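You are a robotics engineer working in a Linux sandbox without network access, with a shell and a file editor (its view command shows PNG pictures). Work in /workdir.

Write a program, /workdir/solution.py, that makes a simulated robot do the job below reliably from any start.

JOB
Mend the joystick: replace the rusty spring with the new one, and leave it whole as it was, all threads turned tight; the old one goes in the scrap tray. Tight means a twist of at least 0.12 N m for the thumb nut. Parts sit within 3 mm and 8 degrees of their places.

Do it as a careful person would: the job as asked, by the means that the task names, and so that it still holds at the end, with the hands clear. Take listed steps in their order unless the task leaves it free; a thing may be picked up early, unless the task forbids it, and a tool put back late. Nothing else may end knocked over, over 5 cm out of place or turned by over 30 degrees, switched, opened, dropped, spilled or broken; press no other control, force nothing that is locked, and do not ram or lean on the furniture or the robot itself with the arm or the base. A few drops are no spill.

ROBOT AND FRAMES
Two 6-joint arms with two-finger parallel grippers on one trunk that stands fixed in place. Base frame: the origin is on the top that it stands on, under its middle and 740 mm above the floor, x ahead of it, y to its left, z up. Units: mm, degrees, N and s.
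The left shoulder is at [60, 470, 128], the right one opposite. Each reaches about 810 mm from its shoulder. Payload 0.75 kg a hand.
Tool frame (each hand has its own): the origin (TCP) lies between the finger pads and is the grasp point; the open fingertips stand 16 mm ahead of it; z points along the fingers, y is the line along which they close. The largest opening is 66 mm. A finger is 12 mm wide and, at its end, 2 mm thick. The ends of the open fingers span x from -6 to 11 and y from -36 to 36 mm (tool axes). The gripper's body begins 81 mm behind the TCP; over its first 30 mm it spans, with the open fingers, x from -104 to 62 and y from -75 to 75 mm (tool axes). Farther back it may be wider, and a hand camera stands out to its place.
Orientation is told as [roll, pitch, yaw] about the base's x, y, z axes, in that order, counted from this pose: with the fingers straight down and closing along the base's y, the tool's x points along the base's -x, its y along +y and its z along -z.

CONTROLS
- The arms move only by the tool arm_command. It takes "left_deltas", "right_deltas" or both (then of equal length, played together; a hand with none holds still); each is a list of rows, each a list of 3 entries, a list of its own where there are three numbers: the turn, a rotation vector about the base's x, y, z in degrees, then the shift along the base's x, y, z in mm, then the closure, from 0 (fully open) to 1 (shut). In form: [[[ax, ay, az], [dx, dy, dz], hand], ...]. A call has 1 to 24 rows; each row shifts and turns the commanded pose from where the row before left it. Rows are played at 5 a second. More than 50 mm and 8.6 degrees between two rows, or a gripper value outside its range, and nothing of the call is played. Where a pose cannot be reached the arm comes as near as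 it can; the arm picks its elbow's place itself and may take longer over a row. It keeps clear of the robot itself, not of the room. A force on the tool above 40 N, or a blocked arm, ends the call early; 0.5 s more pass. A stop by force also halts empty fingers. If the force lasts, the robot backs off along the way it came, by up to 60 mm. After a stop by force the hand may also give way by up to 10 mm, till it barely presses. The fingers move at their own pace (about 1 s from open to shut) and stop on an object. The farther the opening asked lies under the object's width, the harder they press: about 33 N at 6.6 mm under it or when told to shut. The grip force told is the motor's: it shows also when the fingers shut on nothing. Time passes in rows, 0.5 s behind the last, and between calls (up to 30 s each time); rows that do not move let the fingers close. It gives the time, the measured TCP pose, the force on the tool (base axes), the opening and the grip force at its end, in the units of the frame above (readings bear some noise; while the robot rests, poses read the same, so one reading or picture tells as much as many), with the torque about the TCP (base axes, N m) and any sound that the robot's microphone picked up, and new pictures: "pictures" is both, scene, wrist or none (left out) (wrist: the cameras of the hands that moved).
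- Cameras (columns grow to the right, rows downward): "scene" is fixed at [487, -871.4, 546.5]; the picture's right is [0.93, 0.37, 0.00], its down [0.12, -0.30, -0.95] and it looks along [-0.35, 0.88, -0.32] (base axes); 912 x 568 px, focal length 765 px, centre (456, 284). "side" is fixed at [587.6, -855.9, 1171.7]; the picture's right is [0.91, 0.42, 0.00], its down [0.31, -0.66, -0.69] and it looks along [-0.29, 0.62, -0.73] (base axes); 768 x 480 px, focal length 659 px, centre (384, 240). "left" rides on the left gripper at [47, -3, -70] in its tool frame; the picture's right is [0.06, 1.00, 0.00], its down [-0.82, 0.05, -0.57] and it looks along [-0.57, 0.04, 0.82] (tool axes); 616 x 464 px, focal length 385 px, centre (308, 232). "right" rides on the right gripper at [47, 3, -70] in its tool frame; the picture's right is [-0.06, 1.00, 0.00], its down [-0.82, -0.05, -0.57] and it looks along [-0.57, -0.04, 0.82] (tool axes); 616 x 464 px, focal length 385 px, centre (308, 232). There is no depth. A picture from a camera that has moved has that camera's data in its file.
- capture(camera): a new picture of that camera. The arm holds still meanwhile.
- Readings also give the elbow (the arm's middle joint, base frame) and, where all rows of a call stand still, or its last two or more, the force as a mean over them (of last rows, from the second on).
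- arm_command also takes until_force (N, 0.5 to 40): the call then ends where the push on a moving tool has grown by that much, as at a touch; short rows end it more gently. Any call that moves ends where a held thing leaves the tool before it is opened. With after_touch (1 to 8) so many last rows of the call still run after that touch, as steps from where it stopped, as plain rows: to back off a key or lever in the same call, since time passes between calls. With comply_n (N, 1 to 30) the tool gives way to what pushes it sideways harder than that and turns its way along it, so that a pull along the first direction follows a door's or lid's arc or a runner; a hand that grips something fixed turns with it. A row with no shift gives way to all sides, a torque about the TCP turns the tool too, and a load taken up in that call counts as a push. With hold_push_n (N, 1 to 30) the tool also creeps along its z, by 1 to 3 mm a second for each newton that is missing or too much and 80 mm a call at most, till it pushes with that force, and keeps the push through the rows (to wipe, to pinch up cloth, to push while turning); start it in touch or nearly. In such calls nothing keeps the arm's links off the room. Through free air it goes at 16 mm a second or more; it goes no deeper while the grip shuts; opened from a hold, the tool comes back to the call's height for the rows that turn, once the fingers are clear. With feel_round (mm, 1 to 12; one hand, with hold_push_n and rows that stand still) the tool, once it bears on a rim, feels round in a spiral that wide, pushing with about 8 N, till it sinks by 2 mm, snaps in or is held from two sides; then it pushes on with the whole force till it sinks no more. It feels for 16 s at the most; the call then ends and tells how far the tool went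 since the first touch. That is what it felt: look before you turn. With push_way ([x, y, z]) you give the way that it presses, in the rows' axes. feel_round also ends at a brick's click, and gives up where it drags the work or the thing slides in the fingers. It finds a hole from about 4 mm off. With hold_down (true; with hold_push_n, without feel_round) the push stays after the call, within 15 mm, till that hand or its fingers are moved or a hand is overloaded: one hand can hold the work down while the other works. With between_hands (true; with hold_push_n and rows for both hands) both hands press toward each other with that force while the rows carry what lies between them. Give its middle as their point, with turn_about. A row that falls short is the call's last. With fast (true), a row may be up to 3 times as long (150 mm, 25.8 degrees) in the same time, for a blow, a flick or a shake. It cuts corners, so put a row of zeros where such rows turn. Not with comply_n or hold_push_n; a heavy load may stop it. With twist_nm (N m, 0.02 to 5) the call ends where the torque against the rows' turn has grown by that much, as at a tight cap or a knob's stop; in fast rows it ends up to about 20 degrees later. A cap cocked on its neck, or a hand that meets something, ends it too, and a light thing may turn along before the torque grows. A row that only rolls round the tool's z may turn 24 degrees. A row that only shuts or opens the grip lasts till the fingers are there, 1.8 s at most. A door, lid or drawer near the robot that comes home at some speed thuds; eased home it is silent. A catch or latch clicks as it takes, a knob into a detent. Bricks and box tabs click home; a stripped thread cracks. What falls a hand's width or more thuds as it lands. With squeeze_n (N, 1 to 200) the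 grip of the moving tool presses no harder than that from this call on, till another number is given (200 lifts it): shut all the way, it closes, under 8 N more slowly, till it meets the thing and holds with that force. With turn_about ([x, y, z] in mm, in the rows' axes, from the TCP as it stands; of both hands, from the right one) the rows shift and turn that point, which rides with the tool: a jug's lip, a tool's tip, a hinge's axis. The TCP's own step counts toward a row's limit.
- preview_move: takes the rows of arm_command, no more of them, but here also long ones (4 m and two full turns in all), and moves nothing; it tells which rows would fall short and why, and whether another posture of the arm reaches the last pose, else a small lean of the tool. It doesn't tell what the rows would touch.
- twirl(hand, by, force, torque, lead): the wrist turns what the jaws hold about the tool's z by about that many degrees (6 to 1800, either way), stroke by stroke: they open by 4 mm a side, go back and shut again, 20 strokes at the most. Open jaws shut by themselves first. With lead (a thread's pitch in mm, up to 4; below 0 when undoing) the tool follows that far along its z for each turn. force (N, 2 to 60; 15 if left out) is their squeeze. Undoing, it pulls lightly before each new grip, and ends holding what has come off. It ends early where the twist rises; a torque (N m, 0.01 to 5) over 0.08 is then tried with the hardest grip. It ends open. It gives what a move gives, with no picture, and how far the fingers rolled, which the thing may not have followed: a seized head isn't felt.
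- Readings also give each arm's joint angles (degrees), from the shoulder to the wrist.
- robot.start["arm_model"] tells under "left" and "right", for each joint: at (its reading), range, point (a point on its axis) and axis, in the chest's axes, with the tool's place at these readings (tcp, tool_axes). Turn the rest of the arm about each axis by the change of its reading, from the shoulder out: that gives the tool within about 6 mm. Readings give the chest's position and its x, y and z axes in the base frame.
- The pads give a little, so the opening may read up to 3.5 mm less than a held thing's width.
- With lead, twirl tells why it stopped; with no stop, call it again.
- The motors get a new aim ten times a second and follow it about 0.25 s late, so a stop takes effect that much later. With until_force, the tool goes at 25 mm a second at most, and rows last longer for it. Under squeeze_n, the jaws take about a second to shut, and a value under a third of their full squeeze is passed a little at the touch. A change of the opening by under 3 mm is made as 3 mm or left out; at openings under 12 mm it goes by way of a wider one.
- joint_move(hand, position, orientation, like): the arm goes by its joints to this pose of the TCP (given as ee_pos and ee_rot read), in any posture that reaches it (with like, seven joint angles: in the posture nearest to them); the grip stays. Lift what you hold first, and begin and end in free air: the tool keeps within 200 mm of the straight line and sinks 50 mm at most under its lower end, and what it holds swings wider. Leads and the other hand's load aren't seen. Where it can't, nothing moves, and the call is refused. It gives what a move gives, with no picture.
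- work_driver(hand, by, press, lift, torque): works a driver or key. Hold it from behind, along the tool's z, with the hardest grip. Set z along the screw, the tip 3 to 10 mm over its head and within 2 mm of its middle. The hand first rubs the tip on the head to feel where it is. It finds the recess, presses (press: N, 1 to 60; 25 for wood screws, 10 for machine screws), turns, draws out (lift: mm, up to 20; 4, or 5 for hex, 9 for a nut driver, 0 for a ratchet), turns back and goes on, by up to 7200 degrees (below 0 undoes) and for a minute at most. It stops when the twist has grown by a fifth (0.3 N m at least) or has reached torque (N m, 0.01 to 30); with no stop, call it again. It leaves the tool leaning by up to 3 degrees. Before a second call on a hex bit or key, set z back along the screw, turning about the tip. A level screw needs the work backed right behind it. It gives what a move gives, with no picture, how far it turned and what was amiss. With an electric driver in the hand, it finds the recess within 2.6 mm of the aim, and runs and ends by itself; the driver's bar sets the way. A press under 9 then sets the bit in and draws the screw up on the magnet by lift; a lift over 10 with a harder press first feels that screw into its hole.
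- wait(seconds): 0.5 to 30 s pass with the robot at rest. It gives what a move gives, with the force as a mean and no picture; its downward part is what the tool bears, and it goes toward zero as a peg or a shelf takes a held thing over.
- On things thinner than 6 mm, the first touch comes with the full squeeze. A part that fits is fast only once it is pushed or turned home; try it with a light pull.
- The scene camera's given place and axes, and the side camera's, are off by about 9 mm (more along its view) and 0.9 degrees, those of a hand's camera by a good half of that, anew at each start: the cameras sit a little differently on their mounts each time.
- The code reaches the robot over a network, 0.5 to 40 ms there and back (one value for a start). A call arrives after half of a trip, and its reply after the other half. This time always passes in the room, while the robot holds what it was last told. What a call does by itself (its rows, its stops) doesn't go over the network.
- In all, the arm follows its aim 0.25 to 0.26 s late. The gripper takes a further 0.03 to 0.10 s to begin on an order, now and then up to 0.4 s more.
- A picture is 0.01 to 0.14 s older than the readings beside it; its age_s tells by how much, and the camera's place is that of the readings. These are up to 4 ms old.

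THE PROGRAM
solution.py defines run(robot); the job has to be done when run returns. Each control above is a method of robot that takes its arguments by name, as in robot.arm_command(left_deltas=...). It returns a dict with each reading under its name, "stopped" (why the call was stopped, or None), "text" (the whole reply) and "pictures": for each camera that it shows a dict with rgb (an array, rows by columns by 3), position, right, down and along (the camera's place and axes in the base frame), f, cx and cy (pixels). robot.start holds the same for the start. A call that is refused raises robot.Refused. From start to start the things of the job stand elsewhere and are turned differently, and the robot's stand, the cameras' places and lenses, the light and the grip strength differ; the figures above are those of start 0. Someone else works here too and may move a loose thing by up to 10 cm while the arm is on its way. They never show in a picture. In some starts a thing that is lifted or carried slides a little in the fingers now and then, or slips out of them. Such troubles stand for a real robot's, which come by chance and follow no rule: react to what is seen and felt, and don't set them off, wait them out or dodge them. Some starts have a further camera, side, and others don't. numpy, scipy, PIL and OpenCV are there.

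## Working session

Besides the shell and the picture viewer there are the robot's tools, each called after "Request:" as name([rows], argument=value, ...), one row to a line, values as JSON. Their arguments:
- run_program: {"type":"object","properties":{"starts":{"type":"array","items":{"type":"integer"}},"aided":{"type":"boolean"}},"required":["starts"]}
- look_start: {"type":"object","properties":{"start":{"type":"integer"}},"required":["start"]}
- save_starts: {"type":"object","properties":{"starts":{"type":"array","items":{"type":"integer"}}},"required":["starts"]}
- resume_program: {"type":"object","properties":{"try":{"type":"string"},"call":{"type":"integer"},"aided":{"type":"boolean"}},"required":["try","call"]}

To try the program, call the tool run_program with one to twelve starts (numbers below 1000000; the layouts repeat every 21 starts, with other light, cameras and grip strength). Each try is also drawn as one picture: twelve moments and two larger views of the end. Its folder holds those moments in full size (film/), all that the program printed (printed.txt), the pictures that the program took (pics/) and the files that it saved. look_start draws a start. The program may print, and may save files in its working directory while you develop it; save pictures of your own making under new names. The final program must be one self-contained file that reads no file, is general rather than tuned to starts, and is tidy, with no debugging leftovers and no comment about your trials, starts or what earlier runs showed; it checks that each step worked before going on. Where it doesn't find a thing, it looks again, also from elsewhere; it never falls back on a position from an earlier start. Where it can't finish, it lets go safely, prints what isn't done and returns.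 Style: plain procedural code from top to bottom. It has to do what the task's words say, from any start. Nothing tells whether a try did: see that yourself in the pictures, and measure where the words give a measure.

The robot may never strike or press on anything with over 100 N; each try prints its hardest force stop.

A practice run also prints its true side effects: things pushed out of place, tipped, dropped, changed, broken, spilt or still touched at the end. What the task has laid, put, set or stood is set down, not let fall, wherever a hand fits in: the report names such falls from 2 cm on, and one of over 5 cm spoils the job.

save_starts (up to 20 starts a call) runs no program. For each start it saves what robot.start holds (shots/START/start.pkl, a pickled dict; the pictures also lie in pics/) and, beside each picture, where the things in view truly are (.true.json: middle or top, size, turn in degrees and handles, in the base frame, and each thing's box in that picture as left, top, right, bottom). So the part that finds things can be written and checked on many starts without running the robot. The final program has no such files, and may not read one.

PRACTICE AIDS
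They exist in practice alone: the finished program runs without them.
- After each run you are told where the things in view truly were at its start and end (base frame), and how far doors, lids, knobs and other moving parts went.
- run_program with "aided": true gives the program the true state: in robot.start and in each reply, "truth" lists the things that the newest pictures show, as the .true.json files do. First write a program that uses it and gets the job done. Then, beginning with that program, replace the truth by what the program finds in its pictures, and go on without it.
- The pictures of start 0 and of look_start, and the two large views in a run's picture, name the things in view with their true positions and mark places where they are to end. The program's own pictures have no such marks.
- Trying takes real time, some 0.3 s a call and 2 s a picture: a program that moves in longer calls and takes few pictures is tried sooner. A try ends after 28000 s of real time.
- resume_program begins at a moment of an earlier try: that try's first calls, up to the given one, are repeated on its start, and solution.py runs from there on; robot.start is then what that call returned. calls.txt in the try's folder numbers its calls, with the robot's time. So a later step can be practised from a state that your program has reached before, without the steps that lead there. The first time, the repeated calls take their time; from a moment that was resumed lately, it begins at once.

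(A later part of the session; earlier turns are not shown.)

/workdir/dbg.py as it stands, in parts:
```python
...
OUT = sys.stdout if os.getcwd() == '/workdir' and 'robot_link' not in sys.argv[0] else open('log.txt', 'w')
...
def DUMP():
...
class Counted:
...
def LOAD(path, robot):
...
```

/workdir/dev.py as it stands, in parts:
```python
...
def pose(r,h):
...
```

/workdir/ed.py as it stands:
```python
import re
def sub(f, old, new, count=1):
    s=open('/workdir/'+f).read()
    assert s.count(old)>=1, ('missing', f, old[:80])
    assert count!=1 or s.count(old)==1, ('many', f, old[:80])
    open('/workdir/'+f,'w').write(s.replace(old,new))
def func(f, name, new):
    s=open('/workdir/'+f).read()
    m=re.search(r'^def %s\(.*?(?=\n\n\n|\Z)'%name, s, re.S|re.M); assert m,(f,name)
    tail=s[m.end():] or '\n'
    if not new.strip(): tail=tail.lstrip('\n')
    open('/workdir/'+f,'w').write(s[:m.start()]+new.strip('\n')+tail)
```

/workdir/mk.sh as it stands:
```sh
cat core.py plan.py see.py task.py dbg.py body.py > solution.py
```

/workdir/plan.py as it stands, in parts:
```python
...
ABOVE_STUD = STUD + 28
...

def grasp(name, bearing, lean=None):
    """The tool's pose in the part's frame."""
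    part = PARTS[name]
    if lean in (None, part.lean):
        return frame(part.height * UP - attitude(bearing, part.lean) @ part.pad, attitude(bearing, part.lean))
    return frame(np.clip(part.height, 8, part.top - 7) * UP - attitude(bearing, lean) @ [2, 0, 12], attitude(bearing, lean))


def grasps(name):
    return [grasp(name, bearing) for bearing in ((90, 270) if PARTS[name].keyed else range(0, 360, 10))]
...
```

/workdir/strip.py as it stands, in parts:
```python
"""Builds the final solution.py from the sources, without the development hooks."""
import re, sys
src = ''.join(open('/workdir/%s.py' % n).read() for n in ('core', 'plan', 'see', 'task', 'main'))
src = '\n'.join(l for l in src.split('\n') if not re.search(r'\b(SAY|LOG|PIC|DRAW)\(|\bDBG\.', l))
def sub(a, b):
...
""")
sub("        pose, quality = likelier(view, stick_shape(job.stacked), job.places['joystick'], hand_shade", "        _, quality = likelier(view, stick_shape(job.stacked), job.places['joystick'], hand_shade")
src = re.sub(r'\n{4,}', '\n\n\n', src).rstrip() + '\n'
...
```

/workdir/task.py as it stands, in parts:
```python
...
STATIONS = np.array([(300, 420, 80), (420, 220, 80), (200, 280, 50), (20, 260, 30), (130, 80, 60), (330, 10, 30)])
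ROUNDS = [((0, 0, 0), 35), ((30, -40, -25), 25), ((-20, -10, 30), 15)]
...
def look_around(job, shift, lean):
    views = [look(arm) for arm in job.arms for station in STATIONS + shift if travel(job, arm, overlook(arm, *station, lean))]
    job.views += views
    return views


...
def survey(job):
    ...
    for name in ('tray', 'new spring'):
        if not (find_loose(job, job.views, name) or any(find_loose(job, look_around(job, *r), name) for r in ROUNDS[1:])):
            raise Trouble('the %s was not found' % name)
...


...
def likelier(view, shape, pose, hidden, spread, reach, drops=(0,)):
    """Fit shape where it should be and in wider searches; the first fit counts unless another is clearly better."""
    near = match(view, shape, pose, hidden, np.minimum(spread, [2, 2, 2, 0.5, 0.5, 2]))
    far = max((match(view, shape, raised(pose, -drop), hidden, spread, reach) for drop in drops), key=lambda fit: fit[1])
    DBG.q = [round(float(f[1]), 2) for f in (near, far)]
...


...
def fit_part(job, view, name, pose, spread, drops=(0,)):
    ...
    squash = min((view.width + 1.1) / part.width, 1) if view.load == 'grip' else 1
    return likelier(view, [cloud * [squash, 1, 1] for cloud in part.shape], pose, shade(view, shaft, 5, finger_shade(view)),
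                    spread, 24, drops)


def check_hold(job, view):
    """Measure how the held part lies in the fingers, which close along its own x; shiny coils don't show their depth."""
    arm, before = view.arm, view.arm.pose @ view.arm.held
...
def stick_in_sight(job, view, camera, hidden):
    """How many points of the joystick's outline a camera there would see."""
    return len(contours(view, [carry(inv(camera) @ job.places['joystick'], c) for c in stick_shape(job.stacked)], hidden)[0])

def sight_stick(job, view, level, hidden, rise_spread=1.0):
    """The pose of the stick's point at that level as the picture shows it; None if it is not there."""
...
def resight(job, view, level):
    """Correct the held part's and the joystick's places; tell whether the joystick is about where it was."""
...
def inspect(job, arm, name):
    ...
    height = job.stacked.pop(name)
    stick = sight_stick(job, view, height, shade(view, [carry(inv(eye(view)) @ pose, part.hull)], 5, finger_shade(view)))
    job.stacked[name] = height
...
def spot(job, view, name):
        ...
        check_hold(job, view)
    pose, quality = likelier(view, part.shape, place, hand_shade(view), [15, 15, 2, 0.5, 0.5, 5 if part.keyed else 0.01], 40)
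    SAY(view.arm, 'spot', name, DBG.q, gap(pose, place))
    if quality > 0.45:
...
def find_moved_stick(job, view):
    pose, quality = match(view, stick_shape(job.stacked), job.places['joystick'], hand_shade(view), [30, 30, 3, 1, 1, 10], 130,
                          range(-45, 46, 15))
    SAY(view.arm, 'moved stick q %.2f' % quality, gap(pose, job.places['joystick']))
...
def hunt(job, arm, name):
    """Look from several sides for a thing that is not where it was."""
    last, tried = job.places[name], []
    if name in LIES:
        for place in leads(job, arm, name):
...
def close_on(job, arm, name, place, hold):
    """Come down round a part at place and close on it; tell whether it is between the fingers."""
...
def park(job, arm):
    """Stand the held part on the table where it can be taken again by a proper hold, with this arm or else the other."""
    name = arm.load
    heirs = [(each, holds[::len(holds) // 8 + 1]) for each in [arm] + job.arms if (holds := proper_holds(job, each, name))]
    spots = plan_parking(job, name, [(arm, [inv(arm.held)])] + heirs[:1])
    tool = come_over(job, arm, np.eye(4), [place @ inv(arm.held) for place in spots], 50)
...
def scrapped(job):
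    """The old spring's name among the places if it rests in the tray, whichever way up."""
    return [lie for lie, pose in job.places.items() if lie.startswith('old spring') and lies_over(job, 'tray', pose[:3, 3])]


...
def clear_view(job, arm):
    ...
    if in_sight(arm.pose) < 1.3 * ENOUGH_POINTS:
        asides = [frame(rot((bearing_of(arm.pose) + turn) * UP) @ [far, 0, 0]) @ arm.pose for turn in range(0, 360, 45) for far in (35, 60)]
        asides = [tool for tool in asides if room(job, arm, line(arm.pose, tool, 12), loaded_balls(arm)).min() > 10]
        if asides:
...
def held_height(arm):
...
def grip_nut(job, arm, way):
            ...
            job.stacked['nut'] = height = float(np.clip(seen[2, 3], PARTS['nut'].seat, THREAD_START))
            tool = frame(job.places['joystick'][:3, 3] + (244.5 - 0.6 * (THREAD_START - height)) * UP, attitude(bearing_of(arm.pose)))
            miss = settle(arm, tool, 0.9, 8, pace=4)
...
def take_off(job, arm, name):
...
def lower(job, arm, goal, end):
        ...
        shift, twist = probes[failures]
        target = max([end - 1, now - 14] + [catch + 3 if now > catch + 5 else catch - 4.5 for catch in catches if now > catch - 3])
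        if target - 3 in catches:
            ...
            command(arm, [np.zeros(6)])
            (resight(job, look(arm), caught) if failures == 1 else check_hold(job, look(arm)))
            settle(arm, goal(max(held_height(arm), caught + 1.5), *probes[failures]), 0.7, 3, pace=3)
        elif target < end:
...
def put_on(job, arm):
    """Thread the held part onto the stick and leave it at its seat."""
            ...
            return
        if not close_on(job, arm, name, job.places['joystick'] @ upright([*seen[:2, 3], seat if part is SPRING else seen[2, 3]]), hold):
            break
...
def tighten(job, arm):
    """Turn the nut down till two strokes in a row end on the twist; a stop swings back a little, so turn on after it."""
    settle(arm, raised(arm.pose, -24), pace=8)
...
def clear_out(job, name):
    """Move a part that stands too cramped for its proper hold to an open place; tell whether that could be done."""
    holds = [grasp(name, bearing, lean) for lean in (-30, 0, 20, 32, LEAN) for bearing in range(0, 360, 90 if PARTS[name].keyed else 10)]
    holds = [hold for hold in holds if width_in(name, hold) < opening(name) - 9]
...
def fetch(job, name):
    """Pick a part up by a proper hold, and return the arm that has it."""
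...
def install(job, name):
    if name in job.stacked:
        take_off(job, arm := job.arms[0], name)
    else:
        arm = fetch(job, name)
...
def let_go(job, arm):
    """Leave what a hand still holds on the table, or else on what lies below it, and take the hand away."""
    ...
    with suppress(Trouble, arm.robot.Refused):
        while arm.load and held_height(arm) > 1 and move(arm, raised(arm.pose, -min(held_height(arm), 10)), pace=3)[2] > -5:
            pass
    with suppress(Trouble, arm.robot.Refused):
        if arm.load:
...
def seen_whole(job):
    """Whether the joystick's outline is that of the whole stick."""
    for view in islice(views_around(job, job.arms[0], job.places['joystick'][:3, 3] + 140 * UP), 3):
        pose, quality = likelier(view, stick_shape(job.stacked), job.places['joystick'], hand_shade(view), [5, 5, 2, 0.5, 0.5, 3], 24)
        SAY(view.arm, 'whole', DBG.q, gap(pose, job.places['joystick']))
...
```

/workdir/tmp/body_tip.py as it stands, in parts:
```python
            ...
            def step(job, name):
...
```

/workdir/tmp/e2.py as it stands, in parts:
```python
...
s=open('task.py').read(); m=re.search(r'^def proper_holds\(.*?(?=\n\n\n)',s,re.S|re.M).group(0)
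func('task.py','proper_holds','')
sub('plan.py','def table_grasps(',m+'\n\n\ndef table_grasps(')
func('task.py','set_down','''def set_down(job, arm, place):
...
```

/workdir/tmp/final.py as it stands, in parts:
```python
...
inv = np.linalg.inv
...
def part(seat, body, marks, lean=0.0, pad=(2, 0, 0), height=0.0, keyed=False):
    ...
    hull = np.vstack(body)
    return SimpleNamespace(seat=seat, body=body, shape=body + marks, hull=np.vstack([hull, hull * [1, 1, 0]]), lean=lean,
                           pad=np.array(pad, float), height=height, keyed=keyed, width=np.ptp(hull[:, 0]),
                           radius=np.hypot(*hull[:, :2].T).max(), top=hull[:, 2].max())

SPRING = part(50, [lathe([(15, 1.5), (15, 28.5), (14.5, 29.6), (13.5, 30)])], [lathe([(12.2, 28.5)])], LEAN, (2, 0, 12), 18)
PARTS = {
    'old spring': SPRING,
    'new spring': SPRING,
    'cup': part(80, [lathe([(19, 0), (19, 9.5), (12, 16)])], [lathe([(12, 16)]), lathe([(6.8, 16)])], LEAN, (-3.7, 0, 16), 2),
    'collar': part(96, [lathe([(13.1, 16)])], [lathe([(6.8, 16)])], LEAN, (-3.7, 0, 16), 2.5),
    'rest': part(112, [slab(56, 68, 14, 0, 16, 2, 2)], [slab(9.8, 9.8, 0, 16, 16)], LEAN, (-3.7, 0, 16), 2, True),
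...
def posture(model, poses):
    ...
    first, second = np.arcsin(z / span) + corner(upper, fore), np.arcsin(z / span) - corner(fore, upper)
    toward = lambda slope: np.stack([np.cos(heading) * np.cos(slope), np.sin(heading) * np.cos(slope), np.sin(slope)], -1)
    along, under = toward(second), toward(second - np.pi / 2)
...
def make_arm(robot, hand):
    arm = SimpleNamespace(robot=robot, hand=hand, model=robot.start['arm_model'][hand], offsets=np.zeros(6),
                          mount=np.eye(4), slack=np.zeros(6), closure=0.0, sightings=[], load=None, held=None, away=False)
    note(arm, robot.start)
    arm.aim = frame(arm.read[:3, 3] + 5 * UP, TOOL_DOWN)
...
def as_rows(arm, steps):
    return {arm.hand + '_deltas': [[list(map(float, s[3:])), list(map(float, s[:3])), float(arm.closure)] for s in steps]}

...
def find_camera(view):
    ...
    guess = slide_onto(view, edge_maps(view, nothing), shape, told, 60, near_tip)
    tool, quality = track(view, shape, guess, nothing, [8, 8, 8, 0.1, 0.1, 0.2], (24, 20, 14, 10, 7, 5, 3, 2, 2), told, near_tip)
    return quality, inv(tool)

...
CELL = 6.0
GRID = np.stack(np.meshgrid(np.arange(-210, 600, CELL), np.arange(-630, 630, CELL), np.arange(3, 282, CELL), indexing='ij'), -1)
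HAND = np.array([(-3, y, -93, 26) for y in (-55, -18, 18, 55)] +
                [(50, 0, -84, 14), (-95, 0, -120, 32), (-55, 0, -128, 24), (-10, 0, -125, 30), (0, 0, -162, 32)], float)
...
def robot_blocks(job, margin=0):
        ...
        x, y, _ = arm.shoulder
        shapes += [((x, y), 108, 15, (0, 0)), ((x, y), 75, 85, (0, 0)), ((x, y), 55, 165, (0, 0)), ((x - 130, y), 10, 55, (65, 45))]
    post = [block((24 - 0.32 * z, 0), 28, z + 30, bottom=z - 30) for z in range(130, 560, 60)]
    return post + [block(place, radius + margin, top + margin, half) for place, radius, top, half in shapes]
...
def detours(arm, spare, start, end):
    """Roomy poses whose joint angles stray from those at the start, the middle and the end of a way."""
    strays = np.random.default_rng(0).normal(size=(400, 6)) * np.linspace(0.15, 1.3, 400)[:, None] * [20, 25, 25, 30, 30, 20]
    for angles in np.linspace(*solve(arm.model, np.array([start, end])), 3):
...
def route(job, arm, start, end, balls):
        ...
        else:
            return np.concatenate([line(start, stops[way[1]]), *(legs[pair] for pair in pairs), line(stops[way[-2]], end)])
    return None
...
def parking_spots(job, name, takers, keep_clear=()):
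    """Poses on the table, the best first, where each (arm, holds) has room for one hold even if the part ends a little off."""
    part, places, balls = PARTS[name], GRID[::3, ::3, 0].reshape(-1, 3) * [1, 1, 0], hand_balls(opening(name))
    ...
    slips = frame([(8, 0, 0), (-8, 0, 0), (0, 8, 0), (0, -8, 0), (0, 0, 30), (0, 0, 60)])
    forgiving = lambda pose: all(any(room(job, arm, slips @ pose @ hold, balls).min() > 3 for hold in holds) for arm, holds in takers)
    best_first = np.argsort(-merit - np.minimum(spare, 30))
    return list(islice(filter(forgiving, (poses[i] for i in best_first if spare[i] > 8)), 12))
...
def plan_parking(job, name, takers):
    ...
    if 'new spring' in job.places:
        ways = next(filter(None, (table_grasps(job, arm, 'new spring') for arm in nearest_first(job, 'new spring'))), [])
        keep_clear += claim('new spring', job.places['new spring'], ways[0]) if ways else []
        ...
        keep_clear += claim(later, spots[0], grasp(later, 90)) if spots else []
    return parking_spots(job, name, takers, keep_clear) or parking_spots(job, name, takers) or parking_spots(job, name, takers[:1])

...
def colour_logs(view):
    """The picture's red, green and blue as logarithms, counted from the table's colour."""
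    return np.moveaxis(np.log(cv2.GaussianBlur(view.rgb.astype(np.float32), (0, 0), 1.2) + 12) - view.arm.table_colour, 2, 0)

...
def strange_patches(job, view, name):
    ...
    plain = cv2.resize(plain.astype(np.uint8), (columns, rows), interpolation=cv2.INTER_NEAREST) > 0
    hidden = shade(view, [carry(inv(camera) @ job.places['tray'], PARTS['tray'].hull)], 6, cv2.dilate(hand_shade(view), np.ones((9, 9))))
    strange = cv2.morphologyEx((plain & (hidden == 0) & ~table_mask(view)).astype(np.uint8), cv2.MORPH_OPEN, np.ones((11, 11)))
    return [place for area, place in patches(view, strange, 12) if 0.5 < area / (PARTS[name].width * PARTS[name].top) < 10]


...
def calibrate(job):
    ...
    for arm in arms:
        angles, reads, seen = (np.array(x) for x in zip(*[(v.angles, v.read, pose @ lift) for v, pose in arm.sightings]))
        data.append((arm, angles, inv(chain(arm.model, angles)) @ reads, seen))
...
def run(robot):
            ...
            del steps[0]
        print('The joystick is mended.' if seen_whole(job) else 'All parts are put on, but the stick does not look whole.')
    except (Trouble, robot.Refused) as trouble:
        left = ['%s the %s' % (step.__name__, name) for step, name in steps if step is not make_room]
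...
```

```bash
cd /workdir && python3 - <<'E'
from ed import sub
sub('core.py','import re\nfrom contextlib','''"""Replace the joystick's rusty spring.

The hand cameras survey the table and calibrate the arms on the joystick. The stick is then taken apart from the
top, the old spring goes in the scrap tray, and the stick is built up again on the new one. Poses are 4 x 4 matrices,
in mm and degrees; a part's frame lies in the middle of its underside.
"""
import re
from contextlib''')
sub('core.py','''hull=np.vstack([hull, hull * [1, 1, 0]]), lean=lean,
                           pad=np.array''','''hull=np.vstack([hull, hull * [1, 1, 0]]),
                           lean=lean, pad=np.array''')
sub('core.py',"[lathe([(12.2, 28.5)])], LEAN, (2, 0, 12), 18)","[lathe([(12.2, 28.5)])],\n              LEAN, (2, 0, 12), 18)")
sub('core.py',"[lathe([(12, 16)]), lathe([(6.8, 16)])], LEAN,","[lathe([(12, 16)]), lathe([(6.8, 16)])],\n                LEAN,")
sub('core.py',"    toward = lambda slope: np.stack([np.cos(heading) * np.cos(slope), np.sin(heading) * np.cos(slope), np.sin(slope)], -1)",
 "    toward = lambda up: np.stack([np.cos(heading) * np.cos(up), np.sin(heading) * np.cos(up), np.sin(up)], -1)")
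sub('core.py',"sightings=[], load=None, held=None, away=False)","sightings=[], load=None, held=None,\n                          away=False)")
sub('core.py',"    return {arm.hand + '_deltas': [[list(map(float, s[3:])), list(map(float, s[:3])), float(arm.closure)] for s in steps]}",
 "    rows = [[list(map(float, step[3:])), list(map(float, step[:3])), float(arm.closure)] for step in steps]\n    return {arm.hand + '_deltas': rows}")
sub('core.py',"(24, 20, 14, 10, 7, 5, 3, 2, 2), told, near_tip)","(24, 20, 14, 10, 7, 5, 3, 2, 2),\n                          told, near_tip)")

sub('plan.py',"np.arange(3, 282, CELL), indexing='ij'), -1)","np.arange(3, 282, CELL),\n                            indexing='ij'), -1)")
sub('plan.py',"((x, y), 55, 165, (0, 0)), ((x - 130, y)","((x, y), 55, 165, (0, 0)),\n                   ((x - 130, y)")
sub('plan.py',"    strays = np.random.default_rng(0).normal(size=(400, 6)) * np.linspace(0.15, 1.3, 400)[:, None] * [20, 25, 25, 30, 30, 20]",
 "    sizes = np.outer(np.linspace(0.15, 1.3, 400), [20, 25, 25, 30, 30, 20])\n    strays = np.random.default_rng(0).normal(size=sizes.shape) * sizes")
sub('plan.py',"            return np.concatenate([line(start, stops[way[1]]), *(legs[pair] for pair in pairs), line(stops[way[-2]], end)])",
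 "            across = [legs[pair] for pair in pairs]\n            return np.concatenate([line(start, stops[way[1]]), *across, line(stops[way[-2]], end)])")
sub('plan.py','"""Poses on the table, the best first, where each (arm, holds) has room for one hold even if the part ends a little off."""',
 '"""Poses on the table, the best first, where each (arm, holds) has room for a hold, also a little way off."""')
sub('plan.py',"for hold in holds) for arm, holds in takers)","for hold in holds)\n                                 for arm, holds in takers)")
sub('plan.py',"        ways = next(filter(None, (table_grasps(job, arm, 'new spring') for arm in nearest_first(job, 'new spring'))), [])",
 "        arms = nearest_first(job, 'new spring')\n        ways = next(filter(None, (table_grasps(job, arm, 'new spring') for arm in arms)), [])")
sub('plan.py',"    return parking_spots(job, name, takers, keep_clear) or parking_spots(job, name, takers) or parking_spots(job, name, takers[:1])",
 "    return (parking_spots(job, name, takers, keep_clear) or parking_spots(job, name, takers)\n            or parking_spots(job, name, takers[:1]))")

sub('see.py',"    return np.moveaxis(np.log(cv2.GaussianBlur(view.rgb.astype(np.float32), (0, 0), 1.2) + 12) - view.arm.table_colour, 2, 0)",
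 "    smooth = cv2.GaussianBlur(view.rgb.astype(np.float32), (0, 0), 1.2)\n    return np.moveaxis(np.log(smooth + 12) - view.arm.table_colour, 2, 0)")
sub('see.py','''    hidden = shade(view, [carry(inv(camera) @ job.places['tray'], PARTS['tray'].hull)], 6, cv2.dilate(hand_shade(view), np.ones((9, 9))))
    strange = cv2.morphologyEx((plain & (hidden == 0) & ~table_mask(view)).astype(np.uint8), cv2.MORPH_OPEN, np.ones((11, 11)))
    return [place for area, place in patches(view, strange, 12) if 0.5 < area / (PARTS[name].width * PARTS[name].top) < 10]
''','''    tray = carry(inv(camera) @ job.places['tray'], PARTS['tray'].hull)
    plain &= shade(view, [tray], 6, cv2.dilate(hand_shade(view), np.ones((9, 9)))) == 0
    strange = cv2.morphologyEx((plain & ~table_mask(view)).astype(np.uint8), cv2.MORPH_OPEN, np.ones((11, 11)))
    size = PARTS[name].width * PARTS[name].top
    return [place for area, place in patches(view, strange, 12) if 0.5 < area / size < 10]
''')
sub('see.py',"        angles, reads, seen = (np.array(x) for x in zip(*[(v.angles, v.read, pose @ lift) for v, pose in arm.sightings]))",
 "        angles, reads, seen = map(np.array, zip(*[(v.angles, v.read, pose @ lift) for v, pose in arm.sightings]))")

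sub('task.py',"for station in STATIONS + shift if travel(","for station in STATIONS + shift\n             if travel(")
sub('task.py',"        if not (find_loose(job, job.views, name) or any(find_loose(job, look_around(job, *r), name) for r in ROUNDS[1:])):",
 "        further = (look_around(job, shift, lean) for shift, lean in ROUNDS[1:])\n        if not (find_loose(job, job.views, name) or any(find_loose(job, views, name) for views in further)):")
sub('task.py',"    far = max((match(view, shape, raised(pose, -drop), hidden, spread, reach) for drop in drops), key=lambda fit: fit[1])",
 "    wider = [match(view, shape, raised(pose, -drop), hidden, spread, reach) for drop in drops]\n    far = max(wider, key=lambda fit: fit[1])")
sub('task.py',"""    return likelier(view, [cloud * [squash, 1, 1] for cloud in part.shape], pose, shade(view, shaft, 5, finger_shade(view)),
                    spread, 24, drops)""","""    shape = [cloud * [squash, 1, 1] for cloud in part.shape]
    return likelier(view, shape, pose, shade(view, shaft, 5, finger_shade(view)), spread, 24, drops)""")
sub('task.py','''"""Measure how the held part lies in the fingers, which close along its own x; shiny coils don't show their depth."""''',
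 '''"""Measure how the held part lies in the fingers, which close along its own x; shiny coils hide their depth."""''')
sub('task.py',"    return len(contours(view, [carry(inv(camera) @ job.places['joystick'], c) for c in stick_shape(job.stacked)], hidden)[0])",
 "    clouds = [carry(inv(camera) @ job.places['joystick'], cloud) for cloud in stick_shape(job.stacked)]\n    return len(contours(view, clouds, hidden)[0])")
sub('task.py',"    stick = sight_stick(job, view, height, shade(view, [carry(inv(eye(view)) @ pose, part.hull)], 5, finger_shade(view)))",
 "    hidden = shade(view, [carry(inv(eye(view)) @ pose, part.hull)], 5, finger_shade(view))\n    stick = sight_stick(job, view, height, hidden)")
sub('task.py',"    pose, quality = likelier(view, part.shape, place, hand_shade(view), [15, 15, 2, 0.5, 0.5, 5 if part.keyed else 0.01], 40)",
 "    spread = [15, 15, 2, 0.5, 0.5, 5 if part.keyed else 0.01]\n    pose, quality = likelier(view, part.shape, place, hand_shade(view), spread, 40)")
sub('task.py',"hand_shade(view), [30, 30, 3, 1, 1, 10], 130,\n                          range(-45, 46, 15))","hand_shade(view),\n                          [30, 30, 3, 1, 1, 10], 130, range(-45, 46, 15))")
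sub('task.py','"""Stand the held part on the table where it can be taken again by a proper hold, with this arm or else the other."""',
 '"""Stand the held part on the table where this arm, or else the other, can take it again by a proper hold."""')
sub('task.py',"for each in [arm] + job.arms if (holds :=","for each in [arm] + job.arms\n             if (holds :=")
sub('task.py',"for lie, pose in job.places.items() if lie.startswith(","for lie, pose in job.places.items()\n            if lie.startswith(")
sub('task.py',"@ [far, 0, 0]) @ arm.pose for turn in range(0, 360, 45)","@ [far, 0, 0]) @ arm.pose\n                  for turn in range(0, 360, 45)")
sub('task.py',"            tool = frame(job.places['joystick'][:3, 3] + (244.5 - 0.6 * (THREAD_START - height)) * UP, attitude(bearing_of(arm.pose)))",
 "            level = 244.5 - 0.6 * (THREAD_START - height)\n            tool = frame(job.places['joystick'][:3, 3] + level * UP, attitude(bearing_of(arm.pose)))")
sub('task.py',"        target = max([end - 1, now - 14] + [catch + 3 if now > catch + 5 else catch - 4.5 for catch in catches if now > catch - 3])",
 "        halts = [catch + 3 if now > catch + 5 else catch - 4.5 for catch in catches if now > catch - 3]\n        target = max([end - 1, now - 14] + halts)")
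sub('task.py',"        if not close_on(job, arm, name, job.places['joystick'] @ upright([*seen[:2, 3], seat if part is SPRING else seen[2, 3]]), hold):",
 "        place = job.places['joystick'] @ upright([*seen[:2, 3], seat if part is SPRING else seen[2, 3]])\n        if not close_on(job, arm, name, place, hold):")
sub('task.py','"""Turn the nut down till two strokes in a row end on the twist; a stop swings back a little, so turn on after it."""',
 '"""Turn the nut down till two strokes in a row end on the twist, and a little on, as a stop swings back."""')
sub('task.py',"    holds = [grasp(name, bearing, lean) for lean in (-30, 0, 20, 32, LEAN) for bearing in range(0, 360, 90 if PARTS[name].keyed else 10)]",
 "    bearings = range(0, 360, 90 if PARTS[name].keyed else 10)\n    holds = [grasp(name, bearing, lean) for lean in (-30, 0, 20, 32, LEAN) for bearing in bearings]")
sub('task.py',"""        while arm.load and held_height(arm) > 1 and move(arm, raised(arm.pose, -min(held_height(arm), 10)), pace=3)[2] > -5:
            pass
""","""        while arm.load and held_height(arm) > 1:
            aim = arm.aim
            if move(arm, raised(arm.pose, -np.clip(held_height(arm), 6, 10)), pace=3)[2] < -4:
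                retreat(arm, aim)
                break
""")
sub('task.py',"        pose, quality = likelier(view, stick_shape(job.stacked), job.places['joystick'], hand_shade(view), [5, 5, 2, 0.5, 0.5, 3], 24)",
 "        pose, quality = likelier(view, shape, job.places['joystick'], hand_shade(view), [5, 5, 2, 0.5, 0.5, 3], 24)")
sub('task.py','''    """Whether the joystick's outline is that of the whole stick."""\n''','''    """Whether the joystick's outline is that of the whole stick."""\n    shape = stick_shape(job.stacked)\n''')
sub('task.py',"            (resight(job, look(arm), caught) if failures == 1 else check_hold(job, look(arm)))\n",
"""            if failures == 1:
                resight(job, look(arm), caught)
            else:
                check_hold(job, look(arm))
""")
sub('task.py',"        take_off(job, arm := job.arms[0], name)\n","        arm = job.arms[0]\n        take_off(job, arm, name)\n")
sub('main.py',"'All parts are put on, but the stick does not look whole.'","'All parts are on, but it does not look whole.'")
sub('main.py',"except (Trouble, robot.Refused) as trouble:","except Exception as trouble:")
sub('strip.py','''sub("        pose, quality = likelier(view, stick_shape(job.stacked), job.places['joystick'], hand_shade", "        _, quality = likelier(view, stick_shape(job.stacked), job.places['joystick'], hand_shade")''',
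'''sub("        pose, quality = likelier(view, shape, job.places['joystick'], hand_shade", "        _, quality = likelier(view, shape, job.places['joystick'], hand_shade")''')
E
python3 strip.py tmp/final.py && python3 lint.py tmp/final.py; awk 'length>120' tmp/final.py; cd tmp && python3 -c "import final; print('ok')"; tail -60 final.py
```

```text
unused top [] dup set()
    return frame(np.clip(part.height, 8, part.top - 7) * UP - attitude(bearing, lean) @ [2, 0, 12], attitude(bearing, lean))
ok
def persist(job, step, name):
    """Do a step; where it goes wrong, free the hands, stand up what has fallen and begin it afresh."""
    for tries_left in reversed(range(6)):
        try:
            for arm in job.arms:
                if arm.load:
                    free_hand(job, arm)
            while fallen := [lie for lie in LIES if lie in job.places and LIES[lie].after and lie not in scrapped(job)]:
                turn_over(job, fallen[0])
            return step(job, name)
        except Trouble as trouble:
            if not tries_left:
                raise


def let_go(job, arm):
    """Leave what a hand still holds on the table, or else on what lies below it, and take the hand away."""
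    if arm.load and not on_shaft(job, arm.pose @ arm.held):
        with suppress(Trouble, arm.robot.Refused):
            free_hand(job, arm)
    with suppress(Trouble, arm.robot.Refused):
        while arm.load and held_height(arm) > 1:
            aim = arm.aim
            if move(arm, raised(arm.pose, -np.clip(held_height(arm), 6, 10)), pace=3)[2] < -4:
                retreat(arm, aim)
                break
    with suppress(Trouble, arm.robot.Refused):
        if arm.load:
            release(arm, arm.load)
        go_home(job, arm)


def seen_whole(job):
    """Whether the joystick's outline is that of the whole stick."""
    shape = stick_shape(job.stacked)
    for view in islice(views_around(job, job.arms[0], job.places['joystick'][:3, 3] + 140 * UP), 3):
        _, quality = likelier(view, shape, job.places['joystick'], hand_shade(view), [5, 5, 2, 0.5, 0.5, 3], 24)
        if quality > 0.6:
            return True
    return False


def run(robot):
    job = SimpleNamespace(arms=[make_arm(robot, hand) for hand in ('left', 'right')], places={}, views=[], lost=set(),
                          stacked={name: PARTS[name].seat for name in ['old spring'] + ORDER},
                          clutter=np.zeros(GRID.shape[:3]))
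    steps = [(make_room, 'new spring')]
    steps += [(remove, name) for name in ORDER[::-1] + ['old spring']]
    steps += [(install, name) for name in ['new spring'] + ORDER]
    try:
        survey(job)
        while steps:
            persist(job, *steps[0])
            del steps[0]
        print('The joystick is mended.' if seen_whole(job) else 'All parts are on, but it does not look whole.')
    except Exception as trouble:
        left = ['%s the %s' % (step.__name__, name) for step, name in steps if step is not make_room]
        print('Stopped: %s. Not done: %s.' % (trouble, ', '.join(left) or 'the last look'))
    for arm in job.arms:
        let_go(job, arm)
```

```bash
cd /workdir && python3 - <<'E'
from ed import sub, func
func('plan.py','grasp','''
def grasp(name, bearing, lean=None):
    """The tool's pose in the part's frame."""
    part = PARTS[name]
    axes = attitude(bearing, part.lean if lean is None else lean)
    if lean in (None, part.lean):
        return frame(part.height * UP - axes @ part.pad, axes)
    return frame(np.clip(part.height, 8, part.top - 7) * UP - axes @ [2, 0, 12], axes)
''')
sub('task.py',"""            if not tries_left:
                raise
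""","""            if not tries_left:
                raise
            print('Trying again, as %s.' % trouble)
""")
sub('task.py',"""    last, tried = job.places[name], []
""","""    print('Looking for the %s, which is not where it was.' % name)
    last, tried = job.places[name], []
""")
E
cat > tmp/body_twist.py <<'E'
import traceback
def TRUE(arm, label):
    got = {x['name']: x for x in arm.robot.capture(camera=arm.hand)['truth']}
    print(label, [(got[n]['centre'], got[n]['yaw']) for n in ('thumb nut', 'joystick base', 'end cap') if n in got])
def run(robot):
    global park
    robot = Counted(robot)
    job = LOAD('/workdir/runs/045_start%d/state_install_nut.pkl' % START, robot)
    try:
        arm = fetch(job, 'nut'); put_on(job, arm); TRUE(arm, 'set on')
        tighten(job, arm); TRUE(arm, 'tight')
        move(arm, raised(arm.pose, max(ABOVE_STUD + 18 - arm.pose[2, 3], 0)), pace=12)
        arm = fetch(job, 'cap'); move(arm, raised(arm.pose, 60))
        def park(job, arm): raise Trouble('no')
        let_go(job, arm); print('hand', arm.pose[:3, 3], arm.width)
    except Exception as e:
        traceback.print_exc()
    DUMP(); OUT.flush()
    for l in open('log.txt'):
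        if re.search('stroke [5-9]|last turn', l): print(re.sub(' +', ' ', l.strip())[:110])
START = 101
E
cp tmp/body_twist.py body.py; sh mk.sh
```

```text
(no output)
```

Request:
resume_program(try="045_start101", call=904, aided=true)

```text
start 101: the program ran to its end; ended at 1422 s after 141 calls; force stops 0; side effects: none; picture: runs/047_start101/film.png
truly, at the start (base frame, mm): new spring middle [126.0, 249.0, 15.0], turned -22.0 degrees; spring cup middle [150.0, 100.0, 88.0], turned -90.0 degrees; spacer collar middle [150.0, 100.0, 104.0], turned -90.0 degrees; hand rest middle [150.0, 100.0, 120.0], turned -90.0 degrees; rubber grip middle [150.0, 100.0, 158.0], turned -90.0 degrees; stick head middle [148.0, 100.0, 204.0], turned -90.0 degrees; thumb nut middle [150.0, 100.0, 229.0], turned -90.0 degrees; end cap middle [150.0, 100.0, 246.0], turned -90.0 degrees; rusty spring middle [150.0, 100.0, 65.0], turned -90.0 degrees; scrap top [80.0, -200.0, 4.0], turned -90.0 degrees; joystick leaflet middle [398.0, 259.0, 133.0], turned -99.0 degrees; pliers middle [453.0, -443.0, 8.0], turned -75.0 degrees; joystick base middle [150.0, 100.0, 123.0], turned -90.0 degrees; torch middle [600.0, -400.0, 22.0], turned -100.0 degrees
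truly, at the end (base frame, mm): new spring middle [149.0, 101.0, 65.0], turned 129.0 degrees; spring cup middle [150.0, 102.0, 88.0], turned -100.0 degrees; spacer collar middle [149.0, 102.0, 104.0], turned -101.0 degrees; hand rest middle [150.0, 102.0, 120.0], turned -90.0 degrees; rubber grip middle [149.0, 102.0, 158.0], turned -90.0 degrees; stick head middle [148.0, 102.0, 204.0], turned -90.0 degrees; thumb nut middle [149.0, 101.0, 229.0], turned 113.0 degrees; end cap middle [5.0, 214.0, 8.0], turned -82.0 degrees; rusty spring middle [80.0, -200.0, 19.0], turned -41.0 degrees; scrap top [80.0, -200.0, 4.0], turned -90.0 degrees; joystick leaflet middle [398.0, 259.0, 133.0], turned -99.0 degrees; pliers middle [453.0, -443.0, 8.0], turned -75.0 degrees
set on [([150.0, 101.0, 235.0], 114.0), ([150.0, 101.0, 123.0], -90.0), ([3.0, 215.0, 8.0], -82.0)]
tight [([149.0, 101.0, 229.0], 113.0), ([149.0, 101.0, 123.0], -90.0), ([3.0, 215.0, 8.0], -82.0)]
hand [299.1 419.9 371.3] 40.0
[l c986 v125 t1339] stroke 5 turned -319 width 19.8 T [-0.13, 0.0, 0.14] F [ 0. -6.2 -0.2]
[l c994 v126 t1353] stroke 6 turned -265 width 19.5 T [-0.05, 0.01, -0.26] F [ 1.8 -1.8 1.8]
[l c1005 v127 t1366] stroke 7 turned -4 width 19.8 T [0.04, -0.18, -0.34] F [ 0. -0.5 1.4]
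[l c1006 v127 t1367] last turn width 19.5 T [0.22, -0.1, 0.23]
```

```bash
cd /workdir && cp tmp/body_main.py body.py && python3 strip.py && python3 lint.py solution.py && grep -nE "SAY|DBG|LOG|PIC|DRAW|open\(|pickle|truth" solution.py; grep -n "print(" solution.py; wc solution.py; mkdir -p old/v048; cp core.py plan.py see.py task.py main.py solution.py old/v048/
```

```text
unused top [] dup set()
1294:    print('Looking for the %s, which is not where it was.' % name)
1764:            print('Trying again, as %s.' % trouble)
1806:        print('The joystick is mended.' if seen_whole(job) else 'All parts are on, but it does not look whole.')
1809:        print('Stopped: %s. Not done: %s.' % (trouble, ', '.join(left) or 'the last look'))
 1811 10538 81314 solution.py
```

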